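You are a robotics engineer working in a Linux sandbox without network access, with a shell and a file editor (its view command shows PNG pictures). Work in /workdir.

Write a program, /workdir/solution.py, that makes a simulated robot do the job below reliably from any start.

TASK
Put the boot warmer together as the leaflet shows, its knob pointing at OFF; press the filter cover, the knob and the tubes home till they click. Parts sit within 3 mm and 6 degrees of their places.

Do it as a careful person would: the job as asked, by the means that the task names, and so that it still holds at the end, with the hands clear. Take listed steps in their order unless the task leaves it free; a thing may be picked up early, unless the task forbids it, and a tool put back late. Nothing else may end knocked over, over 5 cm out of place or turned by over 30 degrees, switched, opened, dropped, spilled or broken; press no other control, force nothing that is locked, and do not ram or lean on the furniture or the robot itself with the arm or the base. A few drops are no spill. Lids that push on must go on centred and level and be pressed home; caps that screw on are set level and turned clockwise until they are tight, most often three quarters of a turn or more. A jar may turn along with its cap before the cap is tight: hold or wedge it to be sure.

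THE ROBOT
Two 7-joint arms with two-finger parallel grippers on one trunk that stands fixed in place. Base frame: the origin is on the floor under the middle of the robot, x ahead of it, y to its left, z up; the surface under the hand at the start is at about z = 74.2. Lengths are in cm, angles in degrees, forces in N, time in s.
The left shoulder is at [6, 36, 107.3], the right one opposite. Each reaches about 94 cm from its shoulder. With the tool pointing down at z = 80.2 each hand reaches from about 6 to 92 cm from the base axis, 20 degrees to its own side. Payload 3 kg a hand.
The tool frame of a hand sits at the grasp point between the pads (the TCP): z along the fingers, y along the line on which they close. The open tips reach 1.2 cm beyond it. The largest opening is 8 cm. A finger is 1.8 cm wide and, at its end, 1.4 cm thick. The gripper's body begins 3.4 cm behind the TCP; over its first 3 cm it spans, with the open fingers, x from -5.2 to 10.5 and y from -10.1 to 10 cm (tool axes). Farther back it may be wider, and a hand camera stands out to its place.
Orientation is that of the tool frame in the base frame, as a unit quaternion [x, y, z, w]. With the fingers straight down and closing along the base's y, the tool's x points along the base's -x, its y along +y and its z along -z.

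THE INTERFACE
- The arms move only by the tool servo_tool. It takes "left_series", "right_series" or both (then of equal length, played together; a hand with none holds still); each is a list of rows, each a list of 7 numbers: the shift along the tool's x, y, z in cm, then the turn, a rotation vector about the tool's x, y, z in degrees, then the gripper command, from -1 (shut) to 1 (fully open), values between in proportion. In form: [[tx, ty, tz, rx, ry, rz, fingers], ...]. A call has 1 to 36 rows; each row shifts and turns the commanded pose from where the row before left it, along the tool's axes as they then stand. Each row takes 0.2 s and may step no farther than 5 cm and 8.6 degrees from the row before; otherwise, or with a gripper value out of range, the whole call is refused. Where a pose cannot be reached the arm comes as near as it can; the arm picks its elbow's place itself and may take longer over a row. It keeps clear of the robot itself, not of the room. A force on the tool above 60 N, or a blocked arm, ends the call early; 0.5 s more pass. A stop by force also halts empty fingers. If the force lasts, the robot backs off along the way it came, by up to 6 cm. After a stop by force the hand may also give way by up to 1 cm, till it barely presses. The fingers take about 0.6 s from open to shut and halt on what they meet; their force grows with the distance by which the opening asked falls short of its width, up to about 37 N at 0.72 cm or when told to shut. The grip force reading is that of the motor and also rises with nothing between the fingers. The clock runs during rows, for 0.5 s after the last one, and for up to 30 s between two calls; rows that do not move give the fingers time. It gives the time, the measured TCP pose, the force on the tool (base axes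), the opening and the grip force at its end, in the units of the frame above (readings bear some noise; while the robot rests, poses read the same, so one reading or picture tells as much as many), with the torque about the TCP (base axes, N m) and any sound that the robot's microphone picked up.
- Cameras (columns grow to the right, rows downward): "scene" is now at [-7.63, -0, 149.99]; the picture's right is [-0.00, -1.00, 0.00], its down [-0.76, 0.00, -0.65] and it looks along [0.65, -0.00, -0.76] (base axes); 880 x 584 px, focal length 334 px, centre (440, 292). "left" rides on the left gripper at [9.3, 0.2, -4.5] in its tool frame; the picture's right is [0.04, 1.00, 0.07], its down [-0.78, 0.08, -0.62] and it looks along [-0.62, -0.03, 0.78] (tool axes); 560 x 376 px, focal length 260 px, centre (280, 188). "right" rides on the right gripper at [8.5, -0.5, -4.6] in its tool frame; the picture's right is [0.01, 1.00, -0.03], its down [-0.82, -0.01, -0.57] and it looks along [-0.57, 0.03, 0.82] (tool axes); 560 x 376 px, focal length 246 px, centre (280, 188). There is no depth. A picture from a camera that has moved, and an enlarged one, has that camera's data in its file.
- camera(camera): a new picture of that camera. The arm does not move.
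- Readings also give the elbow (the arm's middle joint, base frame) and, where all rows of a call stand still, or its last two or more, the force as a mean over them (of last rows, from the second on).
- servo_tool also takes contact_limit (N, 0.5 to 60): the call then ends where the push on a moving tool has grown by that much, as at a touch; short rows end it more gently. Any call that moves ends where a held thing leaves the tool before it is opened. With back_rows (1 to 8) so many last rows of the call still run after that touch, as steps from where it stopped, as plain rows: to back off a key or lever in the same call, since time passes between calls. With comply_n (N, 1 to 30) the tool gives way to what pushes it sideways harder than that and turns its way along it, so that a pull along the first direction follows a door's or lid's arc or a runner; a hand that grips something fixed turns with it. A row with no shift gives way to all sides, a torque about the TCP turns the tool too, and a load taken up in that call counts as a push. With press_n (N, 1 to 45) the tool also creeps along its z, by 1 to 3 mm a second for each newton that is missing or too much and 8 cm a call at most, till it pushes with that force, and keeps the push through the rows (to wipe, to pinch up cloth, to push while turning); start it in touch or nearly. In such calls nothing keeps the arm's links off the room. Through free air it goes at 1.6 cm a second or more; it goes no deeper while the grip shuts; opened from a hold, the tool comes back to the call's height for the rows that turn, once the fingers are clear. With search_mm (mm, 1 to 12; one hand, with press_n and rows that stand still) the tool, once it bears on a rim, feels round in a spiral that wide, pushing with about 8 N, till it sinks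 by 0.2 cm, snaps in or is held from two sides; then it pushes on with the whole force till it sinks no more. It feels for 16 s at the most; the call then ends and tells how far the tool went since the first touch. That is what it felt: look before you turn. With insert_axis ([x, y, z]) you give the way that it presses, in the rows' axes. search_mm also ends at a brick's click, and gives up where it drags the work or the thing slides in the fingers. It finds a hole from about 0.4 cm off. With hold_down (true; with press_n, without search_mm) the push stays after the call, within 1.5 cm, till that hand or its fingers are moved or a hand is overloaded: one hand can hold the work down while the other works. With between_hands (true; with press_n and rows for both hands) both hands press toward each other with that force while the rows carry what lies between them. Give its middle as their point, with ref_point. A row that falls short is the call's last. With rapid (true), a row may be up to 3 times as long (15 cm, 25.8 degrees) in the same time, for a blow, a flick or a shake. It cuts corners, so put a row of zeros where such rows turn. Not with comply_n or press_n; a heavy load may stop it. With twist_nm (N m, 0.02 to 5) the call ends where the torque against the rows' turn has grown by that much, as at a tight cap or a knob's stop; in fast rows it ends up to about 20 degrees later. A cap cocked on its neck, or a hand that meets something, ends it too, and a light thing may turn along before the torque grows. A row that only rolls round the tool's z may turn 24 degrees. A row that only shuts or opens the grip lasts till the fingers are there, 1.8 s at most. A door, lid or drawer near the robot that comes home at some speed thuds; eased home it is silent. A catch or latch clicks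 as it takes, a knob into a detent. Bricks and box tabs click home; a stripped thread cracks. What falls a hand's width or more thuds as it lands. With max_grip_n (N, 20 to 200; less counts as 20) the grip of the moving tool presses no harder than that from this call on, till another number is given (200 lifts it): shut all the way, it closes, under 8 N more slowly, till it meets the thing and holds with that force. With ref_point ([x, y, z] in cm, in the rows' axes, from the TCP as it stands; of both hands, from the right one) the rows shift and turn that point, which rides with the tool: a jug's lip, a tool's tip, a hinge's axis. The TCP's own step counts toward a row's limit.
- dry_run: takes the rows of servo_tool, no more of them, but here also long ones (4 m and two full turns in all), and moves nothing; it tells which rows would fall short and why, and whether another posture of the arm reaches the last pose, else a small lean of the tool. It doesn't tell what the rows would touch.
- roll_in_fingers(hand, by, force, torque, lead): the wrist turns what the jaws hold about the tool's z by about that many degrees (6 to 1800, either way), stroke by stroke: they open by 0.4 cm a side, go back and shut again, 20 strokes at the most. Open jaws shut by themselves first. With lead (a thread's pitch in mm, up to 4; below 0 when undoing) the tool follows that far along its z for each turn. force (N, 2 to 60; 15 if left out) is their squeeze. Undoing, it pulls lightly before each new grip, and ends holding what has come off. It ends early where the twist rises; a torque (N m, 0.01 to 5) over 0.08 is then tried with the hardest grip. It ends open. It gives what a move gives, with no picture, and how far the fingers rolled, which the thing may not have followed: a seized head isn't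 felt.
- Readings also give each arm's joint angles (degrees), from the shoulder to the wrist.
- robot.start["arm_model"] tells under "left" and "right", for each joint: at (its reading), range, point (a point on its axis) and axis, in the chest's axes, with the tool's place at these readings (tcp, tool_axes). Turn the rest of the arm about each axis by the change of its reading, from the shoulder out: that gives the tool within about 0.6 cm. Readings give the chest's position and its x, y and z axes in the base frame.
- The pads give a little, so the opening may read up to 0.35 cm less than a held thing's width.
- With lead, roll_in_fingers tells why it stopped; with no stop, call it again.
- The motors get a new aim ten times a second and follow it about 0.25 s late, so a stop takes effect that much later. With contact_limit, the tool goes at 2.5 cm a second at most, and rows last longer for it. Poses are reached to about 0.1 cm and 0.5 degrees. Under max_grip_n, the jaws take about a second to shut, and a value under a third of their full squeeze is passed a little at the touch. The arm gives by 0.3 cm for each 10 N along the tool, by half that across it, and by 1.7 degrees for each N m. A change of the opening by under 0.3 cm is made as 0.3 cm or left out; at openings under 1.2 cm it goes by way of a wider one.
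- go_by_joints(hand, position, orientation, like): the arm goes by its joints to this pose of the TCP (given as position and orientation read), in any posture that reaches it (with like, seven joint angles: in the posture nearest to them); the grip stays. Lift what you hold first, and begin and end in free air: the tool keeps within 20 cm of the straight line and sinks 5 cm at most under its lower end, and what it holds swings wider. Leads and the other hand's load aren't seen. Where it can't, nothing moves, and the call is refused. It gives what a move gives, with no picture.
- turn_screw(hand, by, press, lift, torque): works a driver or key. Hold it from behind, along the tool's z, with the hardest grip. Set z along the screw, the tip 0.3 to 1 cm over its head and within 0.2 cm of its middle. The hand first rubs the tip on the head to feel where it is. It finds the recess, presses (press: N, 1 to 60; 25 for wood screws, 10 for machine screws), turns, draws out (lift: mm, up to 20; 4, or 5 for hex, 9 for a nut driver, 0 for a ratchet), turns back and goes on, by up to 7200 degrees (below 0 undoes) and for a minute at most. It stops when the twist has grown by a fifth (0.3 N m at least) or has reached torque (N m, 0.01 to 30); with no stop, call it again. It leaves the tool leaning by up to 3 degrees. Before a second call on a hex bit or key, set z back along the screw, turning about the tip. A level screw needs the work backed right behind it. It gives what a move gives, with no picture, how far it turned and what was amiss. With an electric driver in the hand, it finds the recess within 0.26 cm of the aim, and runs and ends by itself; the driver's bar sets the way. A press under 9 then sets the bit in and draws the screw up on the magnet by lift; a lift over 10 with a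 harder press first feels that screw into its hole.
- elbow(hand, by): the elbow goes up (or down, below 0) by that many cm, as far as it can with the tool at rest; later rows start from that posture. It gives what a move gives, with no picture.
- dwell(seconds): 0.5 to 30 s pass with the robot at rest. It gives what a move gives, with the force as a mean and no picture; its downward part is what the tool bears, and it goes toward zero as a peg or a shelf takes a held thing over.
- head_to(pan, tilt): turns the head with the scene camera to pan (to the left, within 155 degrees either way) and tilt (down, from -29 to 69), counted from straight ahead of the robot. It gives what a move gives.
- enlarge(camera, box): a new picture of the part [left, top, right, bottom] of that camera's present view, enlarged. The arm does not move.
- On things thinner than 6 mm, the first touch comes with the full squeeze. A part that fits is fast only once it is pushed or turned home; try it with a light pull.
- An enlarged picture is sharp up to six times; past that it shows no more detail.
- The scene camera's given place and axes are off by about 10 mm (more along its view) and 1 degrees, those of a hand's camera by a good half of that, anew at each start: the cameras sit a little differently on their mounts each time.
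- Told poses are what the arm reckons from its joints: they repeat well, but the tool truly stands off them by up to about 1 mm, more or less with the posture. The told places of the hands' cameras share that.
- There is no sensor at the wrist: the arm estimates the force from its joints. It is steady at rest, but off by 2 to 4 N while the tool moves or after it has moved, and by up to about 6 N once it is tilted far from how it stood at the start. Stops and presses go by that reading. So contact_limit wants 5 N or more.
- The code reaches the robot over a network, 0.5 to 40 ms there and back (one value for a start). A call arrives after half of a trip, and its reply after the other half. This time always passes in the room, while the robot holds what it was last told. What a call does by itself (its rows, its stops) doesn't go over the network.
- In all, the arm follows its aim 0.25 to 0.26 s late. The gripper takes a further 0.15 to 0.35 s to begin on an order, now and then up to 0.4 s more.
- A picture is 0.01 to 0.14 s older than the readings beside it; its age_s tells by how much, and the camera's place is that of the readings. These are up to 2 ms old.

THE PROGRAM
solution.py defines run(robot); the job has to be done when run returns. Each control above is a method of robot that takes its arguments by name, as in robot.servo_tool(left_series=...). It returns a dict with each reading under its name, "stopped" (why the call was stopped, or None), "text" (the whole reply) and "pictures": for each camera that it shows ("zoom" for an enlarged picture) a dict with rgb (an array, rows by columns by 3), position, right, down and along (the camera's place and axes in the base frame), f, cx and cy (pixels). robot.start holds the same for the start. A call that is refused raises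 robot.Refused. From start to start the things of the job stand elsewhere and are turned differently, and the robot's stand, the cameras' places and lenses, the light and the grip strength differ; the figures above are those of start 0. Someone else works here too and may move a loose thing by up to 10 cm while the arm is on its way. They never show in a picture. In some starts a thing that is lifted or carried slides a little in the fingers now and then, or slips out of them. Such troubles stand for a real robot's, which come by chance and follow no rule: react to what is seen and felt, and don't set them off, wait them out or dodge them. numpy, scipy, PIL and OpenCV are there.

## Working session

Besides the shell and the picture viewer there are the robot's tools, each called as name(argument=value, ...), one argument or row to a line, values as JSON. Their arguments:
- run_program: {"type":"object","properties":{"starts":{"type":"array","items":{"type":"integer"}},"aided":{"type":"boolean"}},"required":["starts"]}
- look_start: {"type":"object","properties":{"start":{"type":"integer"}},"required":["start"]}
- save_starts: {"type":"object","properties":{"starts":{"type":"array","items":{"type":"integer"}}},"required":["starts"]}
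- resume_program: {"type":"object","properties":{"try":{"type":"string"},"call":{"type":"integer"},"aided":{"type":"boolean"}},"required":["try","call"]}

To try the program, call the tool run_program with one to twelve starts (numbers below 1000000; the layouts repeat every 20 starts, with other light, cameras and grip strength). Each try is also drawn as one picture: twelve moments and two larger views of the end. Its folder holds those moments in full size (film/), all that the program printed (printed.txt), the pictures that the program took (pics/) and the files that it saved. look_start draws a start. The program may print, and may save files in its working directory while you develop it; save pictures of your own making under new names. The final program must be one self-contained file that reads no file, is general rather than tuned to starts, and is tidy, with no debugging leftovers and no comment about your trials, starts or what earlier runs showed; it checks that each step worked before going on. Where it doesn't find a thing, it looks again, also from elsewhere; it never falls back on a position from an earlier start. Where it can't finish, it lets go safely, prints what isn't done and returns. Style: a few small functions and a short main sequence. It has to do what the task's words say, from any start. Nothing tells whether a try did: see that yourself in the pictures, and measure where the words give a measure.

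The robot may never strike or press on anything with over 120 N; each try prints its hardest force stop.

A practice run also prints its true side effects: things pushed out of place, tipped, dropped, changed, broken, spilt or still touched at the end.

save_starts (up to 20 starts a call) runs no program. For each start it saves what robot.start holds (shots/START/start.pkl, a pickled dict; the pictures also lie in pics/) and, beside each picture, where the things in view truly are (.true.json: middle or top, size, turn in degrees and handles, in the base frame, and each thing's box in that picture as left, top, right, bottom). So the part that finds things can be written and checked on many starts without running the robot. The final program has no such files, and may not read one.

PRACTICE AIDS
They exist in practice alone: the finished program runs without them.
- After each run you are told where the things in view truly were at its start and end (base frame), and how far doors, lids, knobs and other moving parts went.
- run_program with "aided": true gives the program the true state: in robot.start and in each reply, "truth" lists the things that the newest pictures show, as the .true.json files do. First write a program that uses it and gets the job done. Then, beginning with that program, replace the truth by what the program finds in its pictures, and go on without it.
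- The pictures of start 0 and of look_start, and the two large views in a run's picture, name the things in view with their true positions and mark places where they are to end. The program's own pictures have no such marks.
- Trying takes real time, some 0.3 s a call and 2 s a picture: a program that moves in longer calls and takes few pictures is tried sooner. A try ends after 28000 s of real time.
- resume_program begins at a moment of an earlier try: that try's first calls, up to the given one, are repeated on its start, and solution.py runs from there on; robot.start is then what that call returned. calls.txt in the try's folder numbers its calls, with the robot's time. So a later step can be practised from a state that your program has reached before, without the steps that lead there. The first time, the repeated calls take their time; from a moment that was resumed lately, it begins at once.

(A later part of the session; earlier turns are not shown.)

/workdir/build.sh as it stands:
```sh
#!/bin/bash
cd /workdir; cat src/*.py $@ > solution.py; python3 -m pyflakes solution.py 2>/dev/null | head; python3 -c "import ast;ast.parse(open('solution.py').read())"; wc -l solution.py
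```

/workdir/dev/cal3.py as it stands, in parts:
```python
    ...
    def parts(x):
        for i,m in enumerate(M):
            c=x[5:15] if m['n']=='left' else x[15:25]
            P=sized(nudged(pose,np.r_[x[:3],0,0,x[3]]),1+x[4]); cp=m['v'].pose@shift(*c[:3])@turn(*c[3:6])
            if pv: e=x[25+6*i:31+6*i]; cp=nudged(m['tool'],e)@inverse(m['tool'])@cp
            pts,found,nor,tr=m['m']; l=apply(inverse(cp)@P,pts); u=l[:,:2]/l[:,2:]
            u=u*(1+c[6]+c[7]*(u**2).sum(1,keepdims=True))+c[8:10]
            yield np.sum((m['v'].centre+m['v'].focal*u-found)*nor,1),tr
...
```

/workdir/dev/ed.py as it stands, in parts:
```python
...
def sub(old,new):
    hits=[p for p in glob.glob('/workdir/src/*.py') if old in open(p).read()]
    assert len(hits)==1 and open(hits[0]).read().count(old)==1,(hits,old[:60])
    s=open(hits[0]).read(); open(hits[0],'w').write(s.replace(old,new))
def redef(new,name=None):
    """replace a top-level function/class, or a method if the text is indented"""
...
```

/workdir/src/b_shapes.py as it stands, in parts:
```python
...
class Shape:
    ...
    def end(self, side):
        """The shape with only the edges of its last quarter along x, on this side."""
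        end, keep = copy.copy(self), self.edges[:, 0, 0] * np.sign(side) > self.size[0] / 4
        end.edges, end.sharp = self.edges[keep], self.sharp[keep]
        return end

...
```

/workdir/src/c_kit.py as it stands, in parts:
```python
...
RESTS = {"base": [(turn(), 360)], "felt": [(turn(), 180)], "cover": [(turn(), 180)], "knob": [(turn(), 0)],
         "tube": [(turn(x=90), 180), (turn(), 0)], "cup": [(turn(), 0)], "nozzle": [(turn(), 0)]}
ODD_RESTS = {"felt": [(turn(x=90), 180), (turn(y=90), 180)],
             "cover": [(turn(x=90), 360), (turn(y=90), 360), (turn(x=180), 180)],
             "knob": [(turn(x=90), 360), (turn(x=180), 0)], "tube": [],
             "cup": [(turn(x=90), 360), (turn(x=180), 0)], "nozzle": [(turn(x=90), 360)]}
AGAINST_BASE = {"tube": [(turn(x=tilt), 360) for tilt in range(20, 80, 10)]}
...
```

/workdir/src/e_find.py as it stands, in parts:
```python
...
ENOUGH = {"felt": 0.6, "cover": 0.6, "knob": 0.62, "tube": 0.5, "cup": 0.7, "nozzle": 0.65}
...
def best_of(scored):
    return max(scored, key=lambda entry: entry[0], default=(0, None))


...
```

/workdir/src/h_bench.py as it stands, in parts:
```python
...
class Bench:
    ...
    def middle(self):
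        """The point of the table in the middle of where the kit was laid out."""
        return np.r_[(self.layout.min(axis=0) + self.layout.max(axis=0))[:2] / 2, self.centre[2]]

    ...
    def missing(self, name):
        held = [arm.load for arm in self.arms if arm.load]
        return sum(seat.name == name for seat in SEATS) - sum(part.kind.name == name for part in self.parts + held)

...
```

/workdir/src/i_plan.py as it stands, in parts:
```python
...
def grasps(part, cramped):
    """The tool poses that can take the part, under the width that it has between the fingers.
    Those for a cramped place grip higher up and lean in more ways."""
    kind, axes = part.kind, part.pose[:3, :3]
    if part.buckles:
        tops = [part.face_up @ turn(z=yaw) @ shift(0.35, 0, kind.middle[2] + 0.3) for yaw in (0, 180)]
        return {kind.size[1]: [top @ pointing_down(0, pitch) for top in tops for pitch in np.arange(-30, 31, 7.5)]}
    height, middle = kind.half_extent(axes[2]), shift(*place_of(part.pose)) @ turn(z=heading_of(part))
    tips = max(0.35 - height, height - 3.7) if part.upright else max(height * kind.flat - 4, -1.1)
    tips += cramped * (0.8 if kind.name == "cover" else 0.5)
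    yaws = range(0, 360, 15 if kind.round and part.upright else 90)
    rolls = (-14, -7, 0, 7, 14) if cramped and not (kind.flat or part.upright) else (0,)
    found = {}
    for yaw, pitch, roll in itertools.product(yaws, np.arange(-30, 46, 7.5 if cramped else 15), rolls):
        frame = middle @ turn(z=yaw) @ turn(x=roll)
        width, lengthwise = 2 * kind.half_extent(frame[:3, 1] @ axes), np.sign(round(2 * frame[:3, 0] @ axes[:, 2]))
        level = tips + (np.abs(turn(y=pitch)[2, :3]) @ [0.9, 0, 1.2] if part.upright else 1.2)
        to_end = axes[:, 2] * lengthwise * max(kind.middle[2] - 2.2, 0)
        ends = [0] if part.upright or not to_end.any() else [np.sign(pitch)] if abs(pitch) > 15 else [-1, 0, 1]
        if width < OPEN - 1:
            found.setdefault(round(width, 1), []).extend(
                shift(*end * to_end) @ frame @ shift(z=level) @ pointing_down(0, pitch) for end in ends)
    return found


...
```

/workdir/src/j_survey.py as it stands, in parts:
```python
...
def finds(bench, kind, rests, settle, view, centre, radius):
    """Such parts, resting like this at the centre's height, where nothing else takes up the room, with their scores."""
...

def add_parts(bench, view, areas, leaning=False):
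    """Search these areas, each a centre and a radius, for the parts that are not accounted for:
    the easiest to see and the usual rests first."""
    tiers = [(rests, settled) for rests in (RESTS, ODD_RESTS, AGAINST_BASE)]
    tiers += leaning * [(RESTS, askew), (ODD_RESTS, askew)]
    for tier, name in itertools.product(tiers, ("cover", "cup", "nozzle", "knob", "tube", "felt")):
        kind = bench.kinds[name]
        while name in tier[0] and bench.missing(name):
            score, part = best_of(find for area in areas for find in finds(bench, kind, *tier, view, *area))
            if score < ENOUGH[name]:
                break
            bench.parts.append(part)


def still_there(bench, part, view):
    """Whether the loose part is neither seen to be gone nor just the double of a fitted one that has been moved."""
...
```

```bash
cd /workdir && cat src/k_act.py src/l_way.py
```

```text
# ---------------------------------------------------------------- handling parts

SLID, SWUNG, ARCHED = (0.2, 0.2, 0.1, 0.1, 0.2, 0.2), (0.5, 0.2, 0.5, 0.5, 3, 0.5), (0.03, 0.15, 0.5, 5, 0.5, 2)
IN_PLACE = (0.5, 0.5, 0.03, 0.1, 0.1, 2)


def seen_closely(bench, part, view):
    """The support for the part at or near its place in a close view, and its pose."""
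    kind, before = part.kind, part.pose
    spread = ON_TABLE if bench.is_on_table(part) else ADRIFT
    others = likeliest(kind, guesses(kind, RESTS[kind.name] + ODD_RESTS[kind.name], view, part.foot, 4), 4)
    found = [settled(kind, pose, view, spread) for pose in [before] + others]
    score, pose = best_of((score - 0.1 * (abs(tilt_of(pose) - tilt_of(before)) > 45), pose) for score, pose in found)
    if (leaning := askew(kind, pose, view))[0] > max(score + 0.12, ENOUGH[kind.name]):
        score, pose = leaning
    return found[0] if found[0][0] > score - 0.03 else (score, nearest_alike(kind, pose, before))


def look_closely(bench, arm, part):
    """Measure the part from right above it, and tell the shift from where it was thought to be.
    A view that leaves out one of its ends does not tell how far along its axis it lies."""
    kind, before = part.kind, part.pose
    view = bench.unhidden(kind.clearest(arm.camera.look(part.body.grown(2.5).corners)), before, part)
    score, pose = seen_closely(bench, part, view)
    cut_off, abreast = share_shown(kind, pose, view) < 0.9, pose @ shift(z=(inverse(pose) @ before)[2, 3])
    if cut_off and support(kind, abreast, view) > score - 0.25:
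        pose = abreast
    if score > LIKELY and distance(before, pose) < 2 and norm(turn_between(before, pose)) < 10:
        part.pose = pose
        return pose @ inverse(before)
    bench.refuted.append(copy.copy(part))
    if score <= LIKELY:
        part.stale = True
    elif cut_off:
        bench.parts.remove(part)
        look_down(bench, Thing(kind, pose).foot)
    else:
        part.pose = pose
    raise Trouble(f"the {kind.name} does not lie as it was seen")


def squared(kind, hold):
    """The hold once the shutting fingers have centred the part and squared it to their pads."""
    across = hold[1, :3]
    face = unit(across * [1, 1, 0]) if kind.round and abs(across[2]) < 0.7 else across.round()
    return shift(y=-hold[1, 3]) @ hold @ turn(*np.degrees(np.cross(face, across)))


def clasp(arm, part, width):
    arm.grip(0, max_grip_n=200 if part.kind.name in CLICKING else 20)
    if abs(arm.width - width) > 0.8:
        raise Trouble(f"the fingers missed the {part.kind.name}")
    arm.load, arm.hold = part, squared(part.kind, inverse(arm.pose) @ part.pose)


def squeeze_lightly(arm, width):
    """Shut the fingers to just under this width; tell whether what is between them gave."""
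    squeeze = 0.16
    for _ in range(4):
        arm.grip(width + 0.25, max_grip_n=200)
        arm.grip(width - squeeze, rows=6)
        give = width - arm.width
        if 0.11 < give < 0.27 or give < squeeze - 0.14:
            break
        squeeze += 0.04 * (give < squeeze)
    return give > 0.06


def pinch(arm, felt, width):
    """Lift the felt a little in a pinch so light that it only arches, and see that it hangs level.
    On its back it does not give until it is lifted, and then it sags, so it is taken lower down."""
    arches = squeeze_lightly(arm, width)
    if not arches:
        arm.grip(width + 0.5)
        arm.feel(shift(*(1 - felt.kind.size[2]) * felt.face_up[:3, 2]) @ arm.pose, step=0.15)
        squeeze_lightly(arm, width)
    start = arm.pose
    hold = inverse(start) @ felt.face_up @ shift(z=0.4 if arches else -0.55)
    arm.load, arm.hold = felt, squared(felt.kind, hold)
    arm.follow([raised(start, 1.3)], step=0.4)
    try:
        measure_hold(arm, arm.camera.look(felt.body.grown(2).corners))
    except Trouble:
        arm.follow([start], step=0.4)
        raise


def pick(bench, plan):
    arm, part = plan.pick.arm, plan.part
    go_to(bench, plan.pick, HOVER, opening=plan.width + SLACK)
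    tool = look_closely(bench, arm, part) @ plan.pick.tool
    try:
        arm.move(raised(tool, HOVER - 1))
        if arm.feel(tool, step=0.5, force=8) and not arm.is_at(tool, 0.3):
            raise Trouble(f"the hand met something over the {part.kind.name}")
        (pinch if part.buckles else clasp)(arm, part, plan.width)
        bench.parts.remove(part)
    except Trouble:
        arm.load, part.stale = None, True
        bench.refuted += [part] * (arm.width < 1)
        arm.grip(max(plan.width + SLACK, arm.width + RELEASE))
        raise
    finally:
        arm.move(raised(tool, HOVER))


def firm_hold(kind, hold, view):
    """How a part sits in the shut fingers, in which it may have slid, swung or rolled: the support and the hold."""
    slips = [shift(x, 0, z) for x in (-0.8, 0, 0.8) for z in (-0.6, 0, 0.8)]
    slips += [turn(y=angle) for angle in (-20, -10, 10, 20)]
    kept = refined(kind, hold, view, SLID)
    others = [refined(kind, slip @ hold, view, SWUNG) for slip in slips]
    found = [(edge_support(kind, other, view) - 0.1 - 0.05 * distance(other, hold), other) for other in others]
    score, hold = best_of([(edge_support(kind, kept, view), kept)] + found)
    rolled, marked = aimed(kind, hold, view) if kind.name == "knob" else (hold, False)
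    return score, rolled if marked and norm(turn_between(hold, rolled)) > 3.5 else hold


def light_hold(felt, hold, view):
    """The same for the pinched felt, by its flat end. How far it has ridden up is left out, unless that is too far."""
    end, up = felt.end(hold[0, 0]), hold[:3, 2] * -np.sign(hold[2, 2])
    others = [refined(end, shift(*rise * up) @ hold, view, ARCHED, (0.4, 0.3, 0.2, 0.1))
              for rise in np.arange(-1.6, 1.7, 0.4)]
    score, seen = best_of((edge_support(end, other, view) - 0.05 * distance(other, shift(*up / 2) @ hold), other)
                          for other in others)
    rise = (place_of(seen) - place_of(hold)) @ up
    level = -0.6 < rise < 1.2 and norm(turn_between(hold, seen)) < 8
    pale = view.sample(view.project(apply(seen, felt.inner_points)), view.coloured((-2, 2), COLOURS["felt"][1])).mean()
    return score * level * (pale > 0.75), shift(*-rise * up) @ seen


def measure_hold(arm, view):
    measure = light_hold if arm.load.buckles else firm_hold
    score, hold = measure(arm.load.kind, arm.hold, view.at(inverse(arm.pose) @ view.pose))
    if score < LIKELY:
        raise Trouble(f"the {arm.load.kind.name} does not sit well in the fingers")
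    arm.hold = hold


def seat_in_view(bench, seat, view):
    """The seat's pose as a hand's view shows it, or None."""
    carrier, found = bench.carrier(seat), []
    if share_shown(carrier.kind, carrier.pose, view) < 0.2:
        return None
    for rough in (np.eye(4), followed([carrier], view, 1.5)):
        if carrier is bench.base:
            found.append(bench.base_motion(view, rough, IN_PLACE))
        else:
            pose = refined(carrier.kind, rough @ carrier.pose, view, IN_PLACE)
            found.append((edge_support(carrier.kind, pose, view), pose @ inverse(carrier.pose)))
    score, motion = best_of(found)
    return motion @ bench.seat_pose(seat) if score > SURE else None


def nearest_alike(kind, goal, pose):
    """Of the poses in which the part sits as in the goal, the one that is turned least from this pose."""
    return min(goal @ kind.symmetries(), key=lambda alike: norm(turn_between(pose, alike)))


def base_in_place(bench, arm, held):
    """Whether the scene camera, looking past the arm, sees the base where it was. If the arm hides it, it counts
    as in place only under a tube, over which the hand's camera cannot be expected to see it."""
    (middles,), radii = arm_spheres(arm.kinematics, arm.joints[None], hand_spheres(arm.width))
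    joints = arm.kinematics.forward(arm.joints)[1]
    links = [np.vstack([ball(joints[k], 11), ball(joints[k + 2], 9)]) for k in (1, 3)]
    view = bench.scene.look(bench.base.corners).past([held.corners, *links, *map(ball, middles, radii + 0.7)])
    if share_shown(bench.base.kind, bench.base.pose, view) < 0.35:
        return held.kind.name == "tube"
    score, motion = bench.base_motion(view)
    return score > SURE and bench.base.displacement(motion) < 0.3


def aim(bench, arm, seat, trusting):
    """Bring the held part over the seat and measure both in one picture. The tool's pose for letting go,
    or None if the seat does not show and its known place is not to be trusted."""
    kind, target = arm.load.kind, seat_target(bench, seat)
    rim = ball(place_of(bench.on_base(seat.spot, seat.rim)), 4)
    carry(bench, arm, target)
    for _ in range(3):
        held = Thing(kind, arm.pose @ arm.hold)
        view = arm.camera.look(np.vstack([held.body.grown(1).corners, rim]))
        measure_hold(arm, view)
        held.pose = arm.pose @ arm.hold
        goal = seat_in_view(bench, seat, view.past([held.corners]))
        if goal is None:
            goal = seat_in_view(bench, seat, arm.camera.look(bench.carrier(seat).corners).past([held.corners]))
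        if goal is None and not (trusting := trusting or base_in_place(bench, arm, held)):
            return None
        goal = raised(bench.seat_pose(seat) if goal is None else goal, bench.slide(seat))
        tool = nearest_alike(kind, goal, held.pose) @ inverse(arm.hold)
        if arm.is_at(raised(tool, target.hover), 0.7):
            break
        arm.move(raised(tool, target.hover))
    return tool


def lower_into(bench, arm, seat, tool):
    """Feel the part down into its seat, searching round if it comes to stand on the rim.
    The knob cannot be turned once it has clicked, so it is not pressed before its pointer is checked."""
    def way_left():
        return arm.pose[2, 3] - tool[2, 3]

    depth = bench.depth(seat)
    arm.move(raised(tool, depth + 1.3))
    touched = arm.feel(raised(tool, -0.1), step=0.25)
    on_rim = touched and way_left() > 0.58 * depth and seat.name != "felt"
    if on_rim:
        arm.press(10, search_mm=4)
        on_rim = way_left() > depth - 0.2
    if not on_rim and seat.name in ("cover", "tube"):
        arm.press(20, comply_n=7)
    if on_rim or way_left() > max(0.58 * depth, 1.1):
        raise Trouble(f"the {seat.name} does not go in")


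def press_home(bench, part):
    """Press on the part's top with the fingertips, harder and harder, till it clicks."""
    clicks, opening, obstacles = bench.link.clicks, CLICKING[part.kind.name], bench.obstacles(part)
    top = raised(part.pose, part.kind.middle[2] + FINGERTIPS)
    tools = [top @ pointing_down(yaw, pitch) for yaw in range(0, 360, 15) for pitch in (-20, 0, 20)]
    station = cheapest(either_arm(bench, obstacles, tools, opening))
    part.presses += 1
    if not station:
        raise Trouble(f"no hand gets onto the {part.kind.name} to press it")
    arm = station.arm
    go_to(bench, station, 3.5, opening)
    if arm.feel(raised(station.tool, -0.5)):
        for force in (30, 45):
            if bench.link.clicks == clicks:
                arm.press(force, comply_n=7)
        if bench.link.clicks == clicks:
            arm.move(raised(station.tool, 1.5))
            arm.feel(raised(station.tool, -2.5), step=0.12, force=50)
    part.clicked = bench.link.clicks > clicks
    arm.move(raised(station.tool, HOVER))


def check(bench, part):
    """Look whether a part that was let go sits in its seat, and press it home if it has yet to click."""
    name, (score, pose) = part.kind.name, sighted(bench, part.seat)
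    skew = norm(turn_between(part.pose, pose)[:3 if len(part.kind.symmetries()) < 5 else 2])
    sits = score > LIKELY and skew < 5 and distance(pose, part.pose) < (0.6 if name in ("felt", "cover") else 0.95)
    if not sits and not part.clicked:
        part.seat, part.pose, part.stale = None, pose, score < LIKELY
        raise Trouble(f"the {name} does not sit right")
    if name in CLICKING and not part.clicked and part.presses < 3:
        press_home(bench, part)
        return
    part.checked = True
    if not sits:
        bench.doubts.append(f"the {name} clicked, but does not look as if it sat right")
    elif name in CLICKING and not part.clicked:
        bench.doubts.append(f"the {name} sits in its place, but was not heard to click")


def carry(bench, arm, target):
    """Bring the held part over the target."""
    station = placings(arm, [arm.hold], arm.width, target)[0]
    if not station:
        raise Trouble(f"the {arm.load.kind.name} cannot be brought to its place as it is held")
    go_to(bench, station, target.hover)
    return station


def fit(bench, arm, seat):
    """Put the held part into this seat. If the base is not seen where it was, look round for it first."""
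    kind, clicks = arm.load.kind, bench.link.clicks
    tool = aim(bench, arm, seat, trusting=False)
    if tool is None:
        look_round(bench)
        tool = aim(bench, arm, seat, trusting=True)
    hover = seat_target(bench, seat).hover
    if not attempt(lower_into, bench, arm, seat, tool) and arm.load:
        arm.move(raised(tool, hover))
        raise Trouble(f"the {seat.name} has to be taken anew")
    part = Thing(kind, bench.seat_pose(seat), seat)
    part.clicked = bench.link.clicks > clicks
    bench.parts.append(part)
    if arm.load:
        arm.let_go()
    arm.move(raised(arm.pose, hover))


def set_down(bench, arm, target):
    part, tool = arm.load, carry(bench, arm, target).tool
    underside = apply(tool @ arm.hold, part.kind.corners)[:, 2].min()
    arm.feel(raised(tool, bench.centre[2] - underside - 0.3), step=0.4)
    part.pose = arm.pose @ arm.hold
    part.pose = part.kind.resting(part.pose, np.r_[place_of(part.pose)[:2], bench.centre[2]])
    arm.let_go()
    bench.parts.append(part)
    arm.move(raised(tool, target.hover))


def pushed_by(plan):
    """The motion that a push gives its thing."""
    return shift(*plan.way - 0.6 * unit(plan.way))


def push(bench, plan):
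    """Push the thing from its side, or bear lightly on it and roll it if the fingertips come down on its top."""
    arm, start = plan.start.arm, plan.start.tool
    go_to(bench, plan.start, HOVER, plan.opening)
    if plan.part is not bench.base:
        start = look_closely(bench, arm, plan.part) @ start
    first = raised(arm.pose, -0.3) if arm.feel(start) else start
    blocked = not arm.is_at(start, 1.1) or arm.follow([first, shift(*plan.way) @ first], step=0.3, contact_limit=20)
    if plan.part is bench.base and not blocked:
        bench.move_base(pushed_by(plan))
        arm.move(pushed_by(plan) @ first)
    arm.move(raised(arm.pose, HOVER))
    plan.part.stale = True
    if blocked:
        raise Trouble(f"the hand met something as it pushed the {plan.part.kind.name}")


# ---------------------------------------------------------------- making way

NEAR, PATIENCE = 25, 4
Push = namedtuple("Push", "cost part opening start way")


def fitting(bench, parts, seats):
    """The best transfer of one of these parts to one of these seats, or None."""
    targets = [seat_target(bench, seat) for seat in seats]
    return cheapest(plan for part in parts if (plan := transfer(bench, part, targets)))


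def fits_in_its_turn(bench, part):
    """Whether the part can be brought to its seat with room to spare, once the parts before it are fitted."""
    seats = [seat for seat in bench.open_seats() if seat.name == part.kind.name]
    for seat in seats:
        later = bench.supposing(filled=set(SEATS[:SEATS.index(seats[-1]) + 1]) - {seat})
        wary = later.supposing()
        wary.clutter = bench.clutter + [body.grown(1.2) for body in bench.leaflets + [t.body for t in later.fitted]]
        on_top = part.kind.name == "nozzle" and part.upright
        if not any(picks(wary, part)) or not (on_top or fitting(later, [part], [seat])):
            return False
    return True


def free_spots(bench, part, count=8):
    """The most open places of the table."""
    spots = np.array([spot for spot in square(bench.centre, WORK_RADIUS, 2) if bench.has_footing(spot, 2.5)])
    room = least_gaps(bench.clutter + bench.bodies(part), spots + UP) - 0.05 * norm(spots - bench.centre)
    for _ in range(count):
        if room.max() > 2:
            yield spots[room.argmax()]
            room[norm(spots - spots[room.argmax()]) < 8] = 0


def resting_places(bench, part):
    """The part as it could be set down elsewhere. An overturned one is leant so that it tips onto its next face."""
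    kind = part.kind
    tipping = [(turn(*axis * (100 if part.upright else 38)), 360) for axis in np.eye(3)[:2 - kind.round]]
    lying = [] if kind.flat or part.upright else ODD_RESTS[kind.name]
    rests = tipping if part.overturned else RESTS[kind.name] + lying
    for spot, (rest, period) in itertools.product(free_spots(bench, part), rests):
        for yaw in range(0, 360 if kind.name == "knob" else max(period, 1), 45):
            moved = Thing(kind, kind.resting(turn(z=yaw) @ rest, spot))
            if least_gaps(bench.clutter + bench.bodies(part), moved.corners).min() > 1.5:
                yield moved


def removal(bench, part, wanted):
    """A transfer of the part to a spot from which it can be fitted, out of the wanted part's way, or None."""
    for moved in resting_places(bench, part) if any(picks(bench, part)) else []:
        out_of_the_way = part is wanted or distance(moved.pose, wanted.pose) > NEAR
        plan = out_of_the_way and transfer(bench, part, [table_target(bench.supposing(part), moved)])
        if plan and (part.overturned or fits_in_its_turn(bench.supposing(part, moved), moved)):
            return plan
    return None


def pushes_from(bench, part, starts, opening, direction):
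    """The pushes in this direction, ever longer, that can begin at one of these stations."""
    others, corners = bench.clutter + bench.bodies(part), part.corners[::5]
    room, margin = min(0.3, least_gaps(others, corners).min() - 0.1), 8 if part is bench.base else 0.3
    for way in np.outer([3, 4.5, 7, 11, 16, 21], direction):
        swept = corners + subdivided([0 * way, way], step=2)[1:, None]
        if least_gaps(others, swept).min() < room or not bench.has_footing(place_of(part.pose) + way, margin):
            break
        starts, ways = workable(starts), (way, way + HOVER * UP)
        starts = [option for arm in bench.arms if (tools := [start.tool for start in starts if start.arm is arm])
                  for option in stations(arm, bench.obstacles(part), tools, opening, ways)]
        if start := cheapest(starts):
            yield Push(start.cost + norm(way) / 3, part, opening, start, way)


def pushes(bench, part, slant=0):
    """The ways to push a part along or across its length, or at this slant to that, with the fingertips."""
    heading = heading_of(part) + slant
    along, across, _ = axes = turn(z=heading)[:3, :3].T
    half_length, half_width, half_height = (part.kind.half_extent(axis @ part.pose[:3, :3]) for axis in axes)
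    opening = float(np.clip(half_length - 1.5, NARROW, OPEN))
    sides = (along, half_length + opening / 2 + 2.8, [0]), (across, half_width + 1.4, [-opening / 2, 0, opening / 2])
    for sign, (axis, reach, offsets) in itertools.product((1, -1), sides):
        behind = place_of(part.pose) - sign * axis * reach
        tools = [shift(*behind + offset * along + level * UP) @ pointing_down(heading + yaw, pitch)
                 for offset, level, yaw, pitch
                 in itertools.product(offsets, (0.8, half_height + 0.2), (90, 270), range(-24, 25, 6))]
        yield from pushes_from(bench, part, either_arm(bench, bench.obstacles(), tools, opening), opening, sign * axis)


def strokes(bench, part):
    """The ways to roll a lying round part, by a short stroke of a fingertip over its top."""
    axis, (radius, _, half_length) = part.pose[:3, 2], part.kind.size / 2
    leans = [pointing_down(yaw, pitch) @ turn(x=roll)
             for yaw, pitch, roll in itertools.product(range(0, 360, 15), range(-45, 61, 15), (-20, 0, 20))]
    on_tip = [lean @ shift(*np.sign(lean[2, :3].round(2)) * [0.8, NARROW / 2 + 1.2, FINGERTIPS]) for lean in leans]
    for across in np.outer([1, -1], unit(np.cross(axis, UP))):
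        top = place_of(part.pose) + (radius - 0.8) * UP - 0.5 * across
        tools = [shift(*top + share * half_length * axis) @ lean for share in (-0.75, 0, 0.75) for lean in on_tip]
        starts = either_arm(bench, bench.obstacles(part), tools, NARROW)
        yield from itertools.islice(pushes_from(bench, part, starts, NARROW, across), 2)


def after_push(bench, plan):
    """The bench and the part as they would be after this push."""
    moved = Thing(plan.part.kind, pushed_by(plan) @ plan.part.pose)
    return bench.supposing(plan.part, moved), moved


def freeing_push(bench, part):
    """The first of one or two pushes after which the part can be taken, or None."""
    firsts = workable(pushes(bench, part)) if np.ptp(part.corners[:, 2]) < 5 else []
    singles = ((plan, after_push(bench, plan)) for plan in firsts)
    pairs = ((plan, after_push(state[0], then)) for plan in firsts for state in [after_push(bench, plan)]
             for then in pushes(*state) if abs(unit(then.way) @ unit(plan.way)) < 0.5)
    if any(picks(bench, part)):
        return next((plan for plan, state in singles if fits_in_its_turn(*state)), None)
    return next((plan for plan, state in itertools.chain(singles, pairs) if any(picks(*state))), None)


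def jostle(bench, part):
    """A push into the open, so that the part comes to lie otherwise: flat, if it stands on edge. Or None."""
    def merit(plan):
        room = least_gaps(bench.clutter + bench.bodies(part), part.corners[::5] + plan.way).min()
        return min(room, 5 if part.kind.flat else 10) + 20 * abs(unit(plan.way) @ part.pose[:3, 2])

    if part.kind.flat:
        plans = [plan for slant in (0, 30, 60) for plan in pushes(bench, part, slant)]
    else:
        plans = [] if part.upright else strokes(bench, part)
    return cheapest(plan._replace(cost=plan.cost - merit(plan)) for plan in plans)


def base_pushes(bench, opening=6):
    """The ways to push the base a short way, with both fingertips against one of its sides."""
    for yaw, half in zip(range(0, 360, 90), np.tile(bench.base.kind.size[:2] / 2, 2)):
        side = bench.on_base((0, 0), DECK - 1) @ turn(z=yaw) @ shift(-half - 1.7)
        tools = [side @ pointing_down(about, pitch) for about in (0, 180) for pitch in range(-45, 46, 15)]
        starts = either_arm(bench, bench.obstacles(), tools, opening)
        yield from itertools.islice(pushes_from(bench, bench.base, starts, opening, side[:3, 0]), 4)


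def base_asides(bench, part):
    """The pushes of the base, each with the bench as it would be then: first those that leave the part most room."""
    found = []
    for plan in base_pushes(bench) if bench.is_on_table(part) else []:
        later = copy.copy(bench)
        later.base, later.parts = copy.copy(bench.base), bench.loose() + list(map(copy.copy, bench.fitted))
        later.move_base(pushed_by(plan))
        found.append((plan, later))
    return sorted(found, key=lambda pair: pair[0].cost - distance(pair[1].base.pose, part.pose))


def remedies(bench, wanted):
    """Plans, or None for each that cannot be made, that bring this part nearer to being taken: the best first."""
    near = sorted((part for part in bench.loose() if 0 < distance(part.pose, wanted.pose) < NEAR),
                  key=lambda part: distance(part.pose, wanted.pose))
    if bench.setbacks >= PATIENCE or (wanted.kind.name == "felt" and not wanted.upright):
        yield jostle(bench, wanted)
    yield removal(bench, wanted, wanted)
    yield from (removal(bench, part, wanted) for part in near if any(picks(bench.supposing(part), wanted)))
    yield freeing_push(bench, wanted)
    yield from (removal(bench, part, wanted) for part in near)
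    if bench.setbacks and not any(picks(bench, wanted)):
        asides = base_asides(bench, wanted)
        yield from (plan for plan, later in asides if any(picks(later, wanted)))
        yield jostle(bench, wanted)
        yield from (plan for plan, later in asides if freeing_push(later, wanted) or jostle(later, wanted))


def make_way(bench, parts):
    """Move one thing so that one of these parts can be brought to its seat, or else have another look at them."""
    plan = next((plan for part in parts for plan in remedies(bench, part) if plan), None)
    if isinstance(plan, Push):
        push(bench, plan)
    elif plan:
        pick(bench, plan)
        set_down(bench, plan.pick.arm, plan.target)
    else:
        bench.parts = [part for part in bench.parts if part not in parts]
        look_from_above(bench, *{part.kind.name for part in parts})
        raise Trouble(f"no way was found to take the {parts[0].kind.name}")
```

```bash
cd /workdir && cat dev/t16.py; cut -c1-160 dev/e52.py; cat dev/ed.py; cat src/e_find.py
```

```text
from t13 import *
from t9 import state
import time
L=log('055_start225'); R=[e for e in L if e['tag']=='round']; cams={x['cam']:(x['cor'],x['tone']) for x in L}
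def fresh():
    b=bench_at(R[0]); b.note_layout(); b.base.pose=shift(z=R[3]['base'][2,3]-b.base.pose[2,3])@b.base.pose
    b.parts=[Thing(b.kinds[s.name],b.seat_pose(s),s) for s in SEATS[:3]+[SEATS[4]]]; b.refuted=[]; return b
F={}
def V(n):
    p=pic('054_start225',n)
    if p['position'][2]>140: return View(p,*cams['scene'])
    b=fresh(); vs=[View(p,*cams[c]) for c in HANDS]
    return max(vs,key=lambda v:edge_support(b.base.kind,b.base.pose,v))
LEAN={'tube':[(turn(x=a),360) for a in (25,45,65)]}
if __name__=='__main__':
  for n in (240,243,245,249,275):
    b=fresh(); v=V(n); k=b.kinds['tube']
    for nm,rests,settle in (('rest',RESTS,settled),('lean',LEAN,settled),('lean+',LEAN,lambda *a:settled(*a,LEANING)),('askew',RESTS,askew)):
        t=time.time(); f=sorted(finds(b,k,rests,settle,v,b.centre,33),key=lambda x:-x[0])[:2]
        print(n,nm,[(round(float(s),2),place_of(p.pose).round(1),round(tilt_of(p.pose)),round(float(least_gaps(b.bodies(),p.corners).min()),1)) for s,p in f],f'{time.time()-t:.0f}s')


def get_bearings(b):
    import base64
    S = _pk.loads(base64.b64decode(b'gASV+gUAAAAAAAB9lCiMBGJhc2WUjBZudW1weS5fY29yZS5tdWx0aWFycmF5lIwMX3JlY29uc3RydWN0lJOUjAVudW1weZSMB25kYXJyYXmUk5RLAIWUQwFilIe
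    _S['bench'] = b; b.set_base(S['base'], S['scale']); b.layout, b.footing = S['layout'], S['footing']
    b.parts = [Thing(b.kinds[n], p, None if s is None else SEATS[s]) for n, p, s in S['parts']]
    for p in b.fitted: p.checked = p.clicked = True
    b.leaflets = [Body(*x) for x in S['leaflets']]
    for c in [b.scene] + [a.camera for a in b.arms]: c.correction, c.table_tone = S['cams'][c.name]
    look_round(b)
import re,glob,textwrap
def sub(old,new):
    hits=[p for p in glob.glob('/workdir/src/*.py') if old in open(p).read()]
    assert len(hits)==1 and open(hits[0]).read().count(old)==1,(hits,old[:60])
    s=open(hits[0]).read(); open(hits[0],'w').write(s.replace(old,new))
def redef(new,name=None):
    """replace a top-level function/class, or a method if the text is indented"""
    new=new.strip('\n'); ind=re.match(' *',new).group() if new else ''
    name=name or re.search(r'(?:def|class) (\w+)',new).group(1)
    pat=r'^%s(?:def|class) %s\b.*?(?=^\n%s|\Z)'%(ind,name,'(?:    [@d]|\n)' if ind else '\n')
    hits=[(p,m) for p in glob.glob('/workdir/src/*.py') for m in re.finditer(pat,open(p).read(),re.S|re.M)]
    assert len(hits)==1,(name,len(hits))
    p,m=hits[0]; s=open(p).read()
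    open(p,'w').write(s[:m.start()]+new+'\n'+s[m.end():] if new else s[:m.start()]+s[m.end()+2:])
# ---------------------------------------------------------------- finding things

# How far a fit may stray from its start: along x, y and z, and about them.
ON_TABLE, ADRIFT = (1, 1, 0, 0, 0, 10), (1, 1, 1, 3, 3, 5)
LEANING, FROM_AFAR, BY_POSTURE = (1, 1, 1, 12, 12, 12), (0, 1, 1, 3, 3, 5), (0.03, 0.03, 0.03, 0.05, 0.05, 0.05)
SURE, LIKELY = 0.5, 0.35
ENOUGH = {"felt": 0.6, "cover": 0.6, "knob": 0.62, "tube": 0.5, "cup": 0.7, "nozzle": 0.65}


def square(centre, radius, step):
    """A level grid of points about the centre."""
    count = max(1, round(2 * radius / step))
    line = (np.arange(count) - (count - 1) / 2) * step
    return centre + np.stack(np.meshgrid(line, line, 0, indexing="ij"), -1).reshape(-1, 3)


def refined(kind, pose, view, spread=ON_TABLE, reaches=(0.7, 0.5, 0.3, 0.2, 0.1)):
    """The pose near this one in which the part's edges lie best on the picture's."""
    return nudged(pose, fit_edges(lambda x: [(kind, nudged(pose, x), view)], spread, reaches))


def aimed(knob, pose, view):
    """The knob's pose turned so that its pointer lies on the red mark, and whether such a mark is in full view."""
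    angles = np.radians(np.arange(0, 360, 2))
    rays = -np.c_[np.cos(angles), np.sin(angles), 0 * angles][:, None] * np.linspace(0.4, 1, 6)[:, None]
    rays = apply(pose, rays * knob.scale + knob.middle)
    red = view.sample(view.project(rays), view.warmth).mean(axis=1)
    red -= np.median(red)
    mark = np.maximum(red - red.max() / 2, 0)
    marked = red.max() > 0.08 and view.shows(rays[mark > 0]).mean() > 0.9
    return pose @ turn(z=np.angle(mark @ np.exp(1j * angles), deg=True)), marked


def share_shown(kind, pose, view):
    return view.shows(apply(pose, kind.inner_points)).mean()


def edge_support(shape, pose, view):
    """From 0 to 1: how much of the shape's visible edges the picture bears out."""
    points, normals, lengths = visible_edges(shape, pose, view)
    if len(points) < 8:
        return 0.0
    pixels = view.project(apply(pose, points))
    slack = max(0.7, 0.05 * view.focal / view.depth(place_of(pose)))
    met = view.sample(pixels[:, None] + np.linspace(-slack, slack, 5)[:, None] * normals[:, None], view.crisp)
    return np.average(np.einsum("nkd,nd->nk", met, doubled(normals)).max(axis=1).clip(0), weights=lengths)


def support(kind, pose, view):
    """From 0 to 1: how well edges and colours bear out that the part is there, as far as the view shows it."""
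    inner = apply(pose, kind.inner_points)
    inner = inner[view.shows(inner)]
    if len(inner) < 5:
        return 0.0
    colour = view.sample(view.project(inner), view.coloured(*COLOURS[kind.name])).mean()
    return edge_support(kind, pose, view) * np.interp(colour, (0.6, 0.95) if kind.name == "felt" else (0, 0.7), (0, 1))


def share_bluer(kind, pose, view):
    """The share of the part's edges along which it is bluer than what shows beside it."""
    points, normals, lengths = visible_edges(kind, pose, view)
    pixels, gap = view.project(apply(pose, points)), 0.6 * normals * view.focal / view.depth(place_of(pose))
    own = np.median(view.sample(view.project(apply(pose, kind.inner_points)), view.warmth))
    beside = np.maximum(view.sample(pixels + gap, view.warmth), view.sample(pixels - gap, view.warmth))
    return lengths @ (beside > own + 0.015) / max(lengths.sum(), 1)


def settled(kind, pose, view, spread=ON_TABLE):
    """The support for the part near this pose, and its refined pose."""
    pose, marked = refined(kind, pose, view, spread), True
    if kind.name == "knob" and apply(inverse(pose), place_of(view.pose))[2] > 0:
        pose = refined(kind, aimed(kind, pose, view)[0], view, spread, (0.3, 0.2, 0.1))
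        pose, marked = aimed(kind, pose, view)
    return support(kind, pose, view) * (1 if marked else 0.5), pose


def askew(kind, pose, view):
    """The same for a part that leans on something, whichever way."""
    starts = [nudged(pose, np.r_[0, 0, 0, apply(turn(z=yaw_of(pose) + bearing), [tilt, 0, 0])])
              for bearing in range(0, 360, 45) for tilt in (20, 40)]
    return best_of(settled(kind, followed([Thing(kind, start)], view, 1.5) @ start, view, LEANING) for start in starts)


def guesses(kind, rests, view, centre, radius, bodies=(), step=0.45):
    """Rough scores and poses of the part within a level square about the centre, outside these bodies."""
    depth = norm(centre - place_of(view.pose))
    grain = view.grain(max(1.2, 0.38 * step * view.focal / depth))
    colour = view.coloured(*COLOURS[kind.name]) * view.open
    width = int(kind.size[1] * 1.4 * view.focal / depth) + 1
    promise = np.minimum(cv2.blur(colour, (width, width)) / 0.12, cv2.blur(norm(grain), (width, width)) / 0.06)
    tile = 2 * radius / np.ceil(2 * radius / (0.22 * depth))
    for middle, (rest, period) in itertools.product(square(centre, radius, tile), rests):
        offsets = square(np.zeros(3), tile / 2, step)
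        spots = place_of(kind.resting(rest, middle)) + offsets
        promising = (view.sample(view.project(spots), promise) > 1) & view.shows(spots)
        offsets = offsets[promising & (least_gaps(bodies, spots) > 0.5)]
        for yaw in np.arange(0, max(period, 1), 200 * step / kind.size.max()) if len(offsets) else []:
            pose = kind.resting(turn(z=yaw) @ rest, middle)
            score = shifted_scores(kind, pose, offsets, view, grain, colour)
            for best in np.argsort(-score)[:12]:
                yield score[best], shift(*offsets[best]) @ pose


def shifted_scores(kind, pose, offsets, view, grain, colour):
    points, runs = kind.outline(apply(inverse(pose), place_of(view.pose)))
    along = view.project(apply(pose, points + runs / 2)) - view.project(apply(pose, points - runs / 2))
    lengths = np.cumsum(norm(along))
    chosen = np.searchsorted(lengths, np.linspace(0, lengths[-1], 56, endpoint=False))
    met = view.sample(view.project(apply(pose, points[chosen]) + offsets[:, None]), grain)
    inner = view.sample(view.project(apply(pose, kind.inner_points[:12]) + offsets[:, None]), colour)
    return -np.einsum("nkd,kd->n", met, doubled(unit(along[chosen]))) / 56 * np.minimum(inner.mean(axis=1) / 0.7, 1)


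def likeliest(kind, scored_poses, count):
    """The best poses, leaving out those that only repeat a better one."""
    chosen = []
    for _, pose in sorted(scored_poses, key=lambda guess: -guess[0]):
        if all(distance(pose, other) > kind.size[1] / 2 or pose[2, :3] @ other[2, :3] < 0.9 for other in chosen):
            chosen.append(pose)
            if len(chosen) == count:
                break
    return chosen


def best_of(scored):
    return max(scored, key=lambda entry: entry[0], default=(0, None))


def find_base(view, centre, radius, scales):
    """The support, pose and scale of the base about this point of the table."""
    found = [(0, None, None)]
    for kind in (Kind("base", scale) for scale in scales):
        for pose in likeliest(kind, guesses(kind, RESTS["base"], view, centre, radius, step=0.9), 1):
            for start in (pose, pose @ turn(z=180)):
                x = fit_edges(lambda x: [(kind, sized(nudged(start, x), 1 + x[6]), view)],
                              (*ON_TABLE, np.std(scales)), (1.2, 0.8, 0.5, 0.3, 0.2))
                found.append((support(kind, sized(nudged(start, x), 1 + x[6]), view), nudged(start, x),
                              kind.scale * (1 + x[6])))
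    return best_of(found)


def followed(things, view, radius, yaws=(0,)):
    """The level motion, within this radius and by one of these yaws, after which the things lie best on the view."""
    offsets, pivot = square(np.zeros(3), radius, 0.3), shift(*place_of(things[0].pose))
    grain = view.grain(max(1.2, 0.2 * view.focal / view.depth(place_of(pivot))))
    colours = {thing.kind: view.coloured(*COLOURS[thing.kind.name]) for thing in things}
    found = []
    for motion in (pivot @ turn(z=yaw) @ inverse(pivot) for yaw in yaws):
        scores = sum(shifted_scores(thing.kind, motion @ thing.pose, offsets, view, grain, colours[thing.kind])
                     * thing.kind.size.max() for thing in things)
        found.append((scores.max(), shift(*offsets[scores.argmax()]) @ motion))
    return best_of(found)[1]


def lined_up(kind, pose, view, radius):
    """The pose within this radius, at any height and range, in which the thing lies best on the view.
    A fit that begins farther off, and so smaller, does not take the rim of its shadow for its foot."""
    pose = followed([Thing(kind, pose)], view, radius) @ pose
    sight = place_of(pose) - place_of(view.pose)
    fits = [refined(kind, shift(*share * sight) @ pose, view, ADRIFT) for share in (0, 0.04)]
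    return max(fits, key=lambda there: edge_support(kind, there, view))


def calibration(base, pose, views, middle_height=None):
    """From (camera, view) pairs that show the base: the least support, its pose and scale, the cameras' corrections.
    Each view may be off a little on its own, as an arm errs differently in each posture."""
    cameras = sorted({camera for camera, _ in views})

    def corrections(x):
        return dict(zip([*cameras, *range(len(views))], (shift(*c[:3]) @ turn(*c[3:]) for c in x[7:].reshape(-1, 6))))

    def model(x):
        there, fixes = sized(nudged(pose, x), 1 + x[6]), corrections(x)
        return [(base, there, view.at(view.pose @ fixes[camera] @ fixes[k])) for k, (camera, view) in enumerate(views)]

    spread = np.r_[2, 2, 1 if middle_height is None else 0, 0, 0, 3, 0.03,
                   np.repeat([1.0 if camera == "scene" else 0.6 for camera in cameras], 6), BY_POSTURE * len(views)]
    x = np.zeros(len(spread))
    x[2] = 0 if middle_height is None else middle_height - pose[2, 3]
    for radius in (6, 2, 0.5):
        matches = [match_edges(base, lined_up(base, there, view, radius), view, 0.1) for _, there, view in model(x)]
        for tolerance in (1, 0.3, 0.1):
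            x = improved(x, model, matches, spread, tolerance)
    return min(support(*triple) for triple in model(x)), nudged(pose, x), base.scale * (1 + x[6]), corrections(x)


def foot_line(view, beyond):
    """The ends of the nearest long edge of paper that runs across the table beyond this point, or None."""
    across, ahead = np.meshgrid(np.arange(-60, 90.0), np.arange(7, 55, 0.2))
    paper = cv2.dilate(view.coloured((-0.2, 1.5), (-0.2, 0.3)), np.ones((12, 1)), anchor=(0, 11))
    edges = view.crisp * np.roll(paper, 4, axis=0)[..., None]
    found = []
    for yaw in np.arange(-20, 20, 0.5):
        points = apply(shift(*beyond) @ turn(z=yaw), np.dstack([ahead, across, 0 * ahead]))
        pixels = view.project(points)
        met = -np.sum(view.sample(pixels, edges) * doubled(unit(pixels[:, 1:2] - pixels[:, :1])), axis=2)
        total = np.cumsum(np.where(view.shows(points), np.maximum(met, 0) - 0.5, 0.001), axis=1)
        gain = total - np.minimum.accumulate(total, axis=1)
        for row in np.flatnonzero(gain.max(axis=1) > 9):
            last = gain[row].argmax()
            ends = points[row, [total[row, :last].argmin(), last]]
            found.append((gain[row, last] - ends[:, 0].mean(), ends))
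    return best_of(found)[1]


def clutter_discs(view, centre):
    """Middles and radii of discs that cover the rough things on the table about the centre."""
    count, step = 220, 0.5
    points = square(centre, count * step / 2, step).reshape(count, count, 3)
    pixels = view.project(points)
    energy = blurred(edge_energy(view.colours), 1.5)
    roughness = cv2.medianBlur((4 * np.sqrt(np.abs(energy[..., 2] - norm(energy[..., :2])))).astype(np.uint8), 15)
    rough = np.float32(roughness > 2.5 * np.median(roughness) + 2)
    foreign = view.shows(points) & (view.sample(pixels, view.coloured((-0.3, 0.6), (-0.2, 0.2))) < 0.5)
    radii = cv2.distanceTransform(cv2.medianBlur(foreign.astype(np.uint8), 5), cv2.DIST_L2, 5) * step
    radii = np.minimum(radii, 9) * view.sample(pixels, rough).round()
    while radii.max() > 1.8:
        middle, radius = points.reshape(-1, 3)[radii.argmax()], radii.max()
        radii[norm(points - middle) < 0.8 * radius] = 0
        yield middle, radius
```

```bash
cd /workdir/dev && python3 - <<'EOF'
from ed import *
sub('''    rolls = (-14, -7, 0, 7, 14) if cramped and not (kind.flat or part.upright) else (0,)
''','''    prone = not kind.flat and abs(axes[2, 2]) < 0.2
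    rolls = (-14, -7, 0, 7, 14) if cramped and prone else (0,)
''')
sub('''        to_end = axes[:, 2] * lengthwise * max(kind.middle[2] - 2.2, 0)
        ends = [0] if part.upright or not to_end.any() else [np.sign(pitch)] if abs(pitch) > 15 else [-1, 0, 1]
''','''        to_end = axes[:, 2] * lengthwise * max(kind.middle[2] - 2.2, 0) * (not part.upright)
        ends = [np.sign(pitch)] if abs(pitch) > 15 else [-1, 0, 1]
        ends = ends if prone and to_end.any() else [np.sign(to_end[2])]
''')
sub('''    Those for a cramped place grip higher up and lean in more ways."""''',
    '''    Those for a cramped place grip higher up and lean in more ways. A slanting part is taken by its upper end."""''')
redef('''
def add_parts(bench, view, areas, leaning=False):
    """Search these areas, each a centre and a radius, for the parts that are not accounted for:
    the easiest to see and the usual rests first."""
    tiers = [(RESTS, settled, areas), (ODD_RESTS, settled, areas)]
    tiers += bool(bench.setbacks) * [(AGAINST_BASE, settled, [(bench.centre, 20)])]
    tiers += leaning * [(RESTS, askew, areas), (ODD_RESTS, askew, areas)]
    for (rests, settle, within), name in itertools.product(tiers, ("cover", "cup", "nozzle", "knob", "tube", "felt")):
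        kind = bench.kinds[name]
        while name in rests and bench.missing(name):
            score, part = best_of(find for area in within for find in finds(bench, kind, rests, settle, view, *area))
            if score < ENOUGH[name]:
                break
            bench.parts.append(part)
''')
EOF
cd /workdir && ./build.sh dev/debug.py dev/e52.py && awk 'length>120' src/*.py; sed -n 185,210p runs/054_start225/calls.txt | cut -c1-200
```

```text
2236 solution.py
185 515.8 s servo_tool
186 517.3 s servo_tool
187 524.5 s servo_tool
188 528.9 s servo_tool
189 530.2 s servo_tool
190 531.7 s servo_tool
191 539.4 s servo_tool
192 542.1 s servo_tool
193 542.1 s enlarge
194 554.2 s servo_tool
195 554.3 s enlarge
196 555.7 s servo_tool
197 558.6 s servo_tool
198 560.3 s servo_tool
199 561.8 s servo_tool
200 564.2 s servo_tool
201 568.5 s servo_tool
202 569.6 s servo_tool
203 571.1 s servo_tool
204 578.2 s servo_tool
205 578.2 s enlarge
206 589.0 s servo_tool
207 589.0 s enlarge
208 595.9 s servo_tool
209 595.9 s enlarge
210 601.6 s servo_tool
```

resume_program(
  try="054_start225",
  call=205,
  aided=true,
)

```text
start 225: the program ran to its end; ended at 1374 s after 196 calls; force stops 0; side effects: none; picture: runs/059_start225/film.png
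truly, at the start (base frame, cm): boot warmer base middle [58.4, 2.9, 78.2], turned 8.0 degrees; felt filter middle [45.7, 21.9, 75.5], turned 98.0 degrees; drip cup middle [66.2, -12.5, 75.5], turned -156.0 degrees; nozzle middle [69.0, 26.0, 78.1], turned 9.0 degrees; drip cup middle [71.4, -28.4, 75.5], turned 76.0 degrees; nozzle middle [42.6, -13.3, 78.1], turned 85.0 degrees; filter cover middle [56.6, -14.7, 75.7], turned -2.0 degrees; timer knob middle [54.2, 22.2, 75.5], turned -58.0 degrees; air tube middle [72.8, -11.8, 76.4], turned -73.0 degrees; air tube middle [56.7, -27.4, 76.4], turned -30.0 degrees; leaflet middle [91.9, -0.4, 89.0], turned -91.0 degrees; worn sole brush middle [55.3, 34.7, 76.8], turned -94.0 degrees; light switch rocker middle [104.1, 19.1, 124.9], turned to 7.0 degrees (shut -7.0, open 7.0)
truly, at the end (base frame, cm): boot warmer base middle [61.6, 3.6, 78.2], turned 8.0 degrees; felt filter middle [57.8, -0.7, 80.5], turned 8.0 degrees; drip cup middle [66.4, -15.1, 75.5], turned -168.0 degrees; nozzle middle [54.4, -22.8, 78.1], turned -8.0 degrees; drip cup middle [71.4, -28.4, 75.5], turned 76.0 degrees; nozzle middle [42.6, -13.3, 78.1], turned 85.0 degrees; filter cover middle [57.8, -0.6, 80.7], turned 8.0 degrees; timer knob middle [66.8, 0.4, 80.5], turned 11.0 degrees; air tube middle [60.6, 13.0, 80.0], turned -102.0 degrees; air tube middle [67.0, 7.8, 86.8], turned -90.0 degrees; thumb nut middle [44.8, 54.7, 78.2], turned -88.0 degrees; boot scraper middle [54.9, 55.0, 79.6], turned -88.0 degrees; new sole brush middle [54.9, 55.0, 77.6], turned -88.0 degrees
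truly, parts that move: light switch rocker turns from -7 (shut) to 7 (open) degrees: 7 at the start, 7 to 7 on the way, 7 at the end
Not done: a tube is not fitted; a cup is not fitted; a cup is not fitted; a nozzle is not fitted; a nozzle is not fitted.
real 604 s, cpu 255
```

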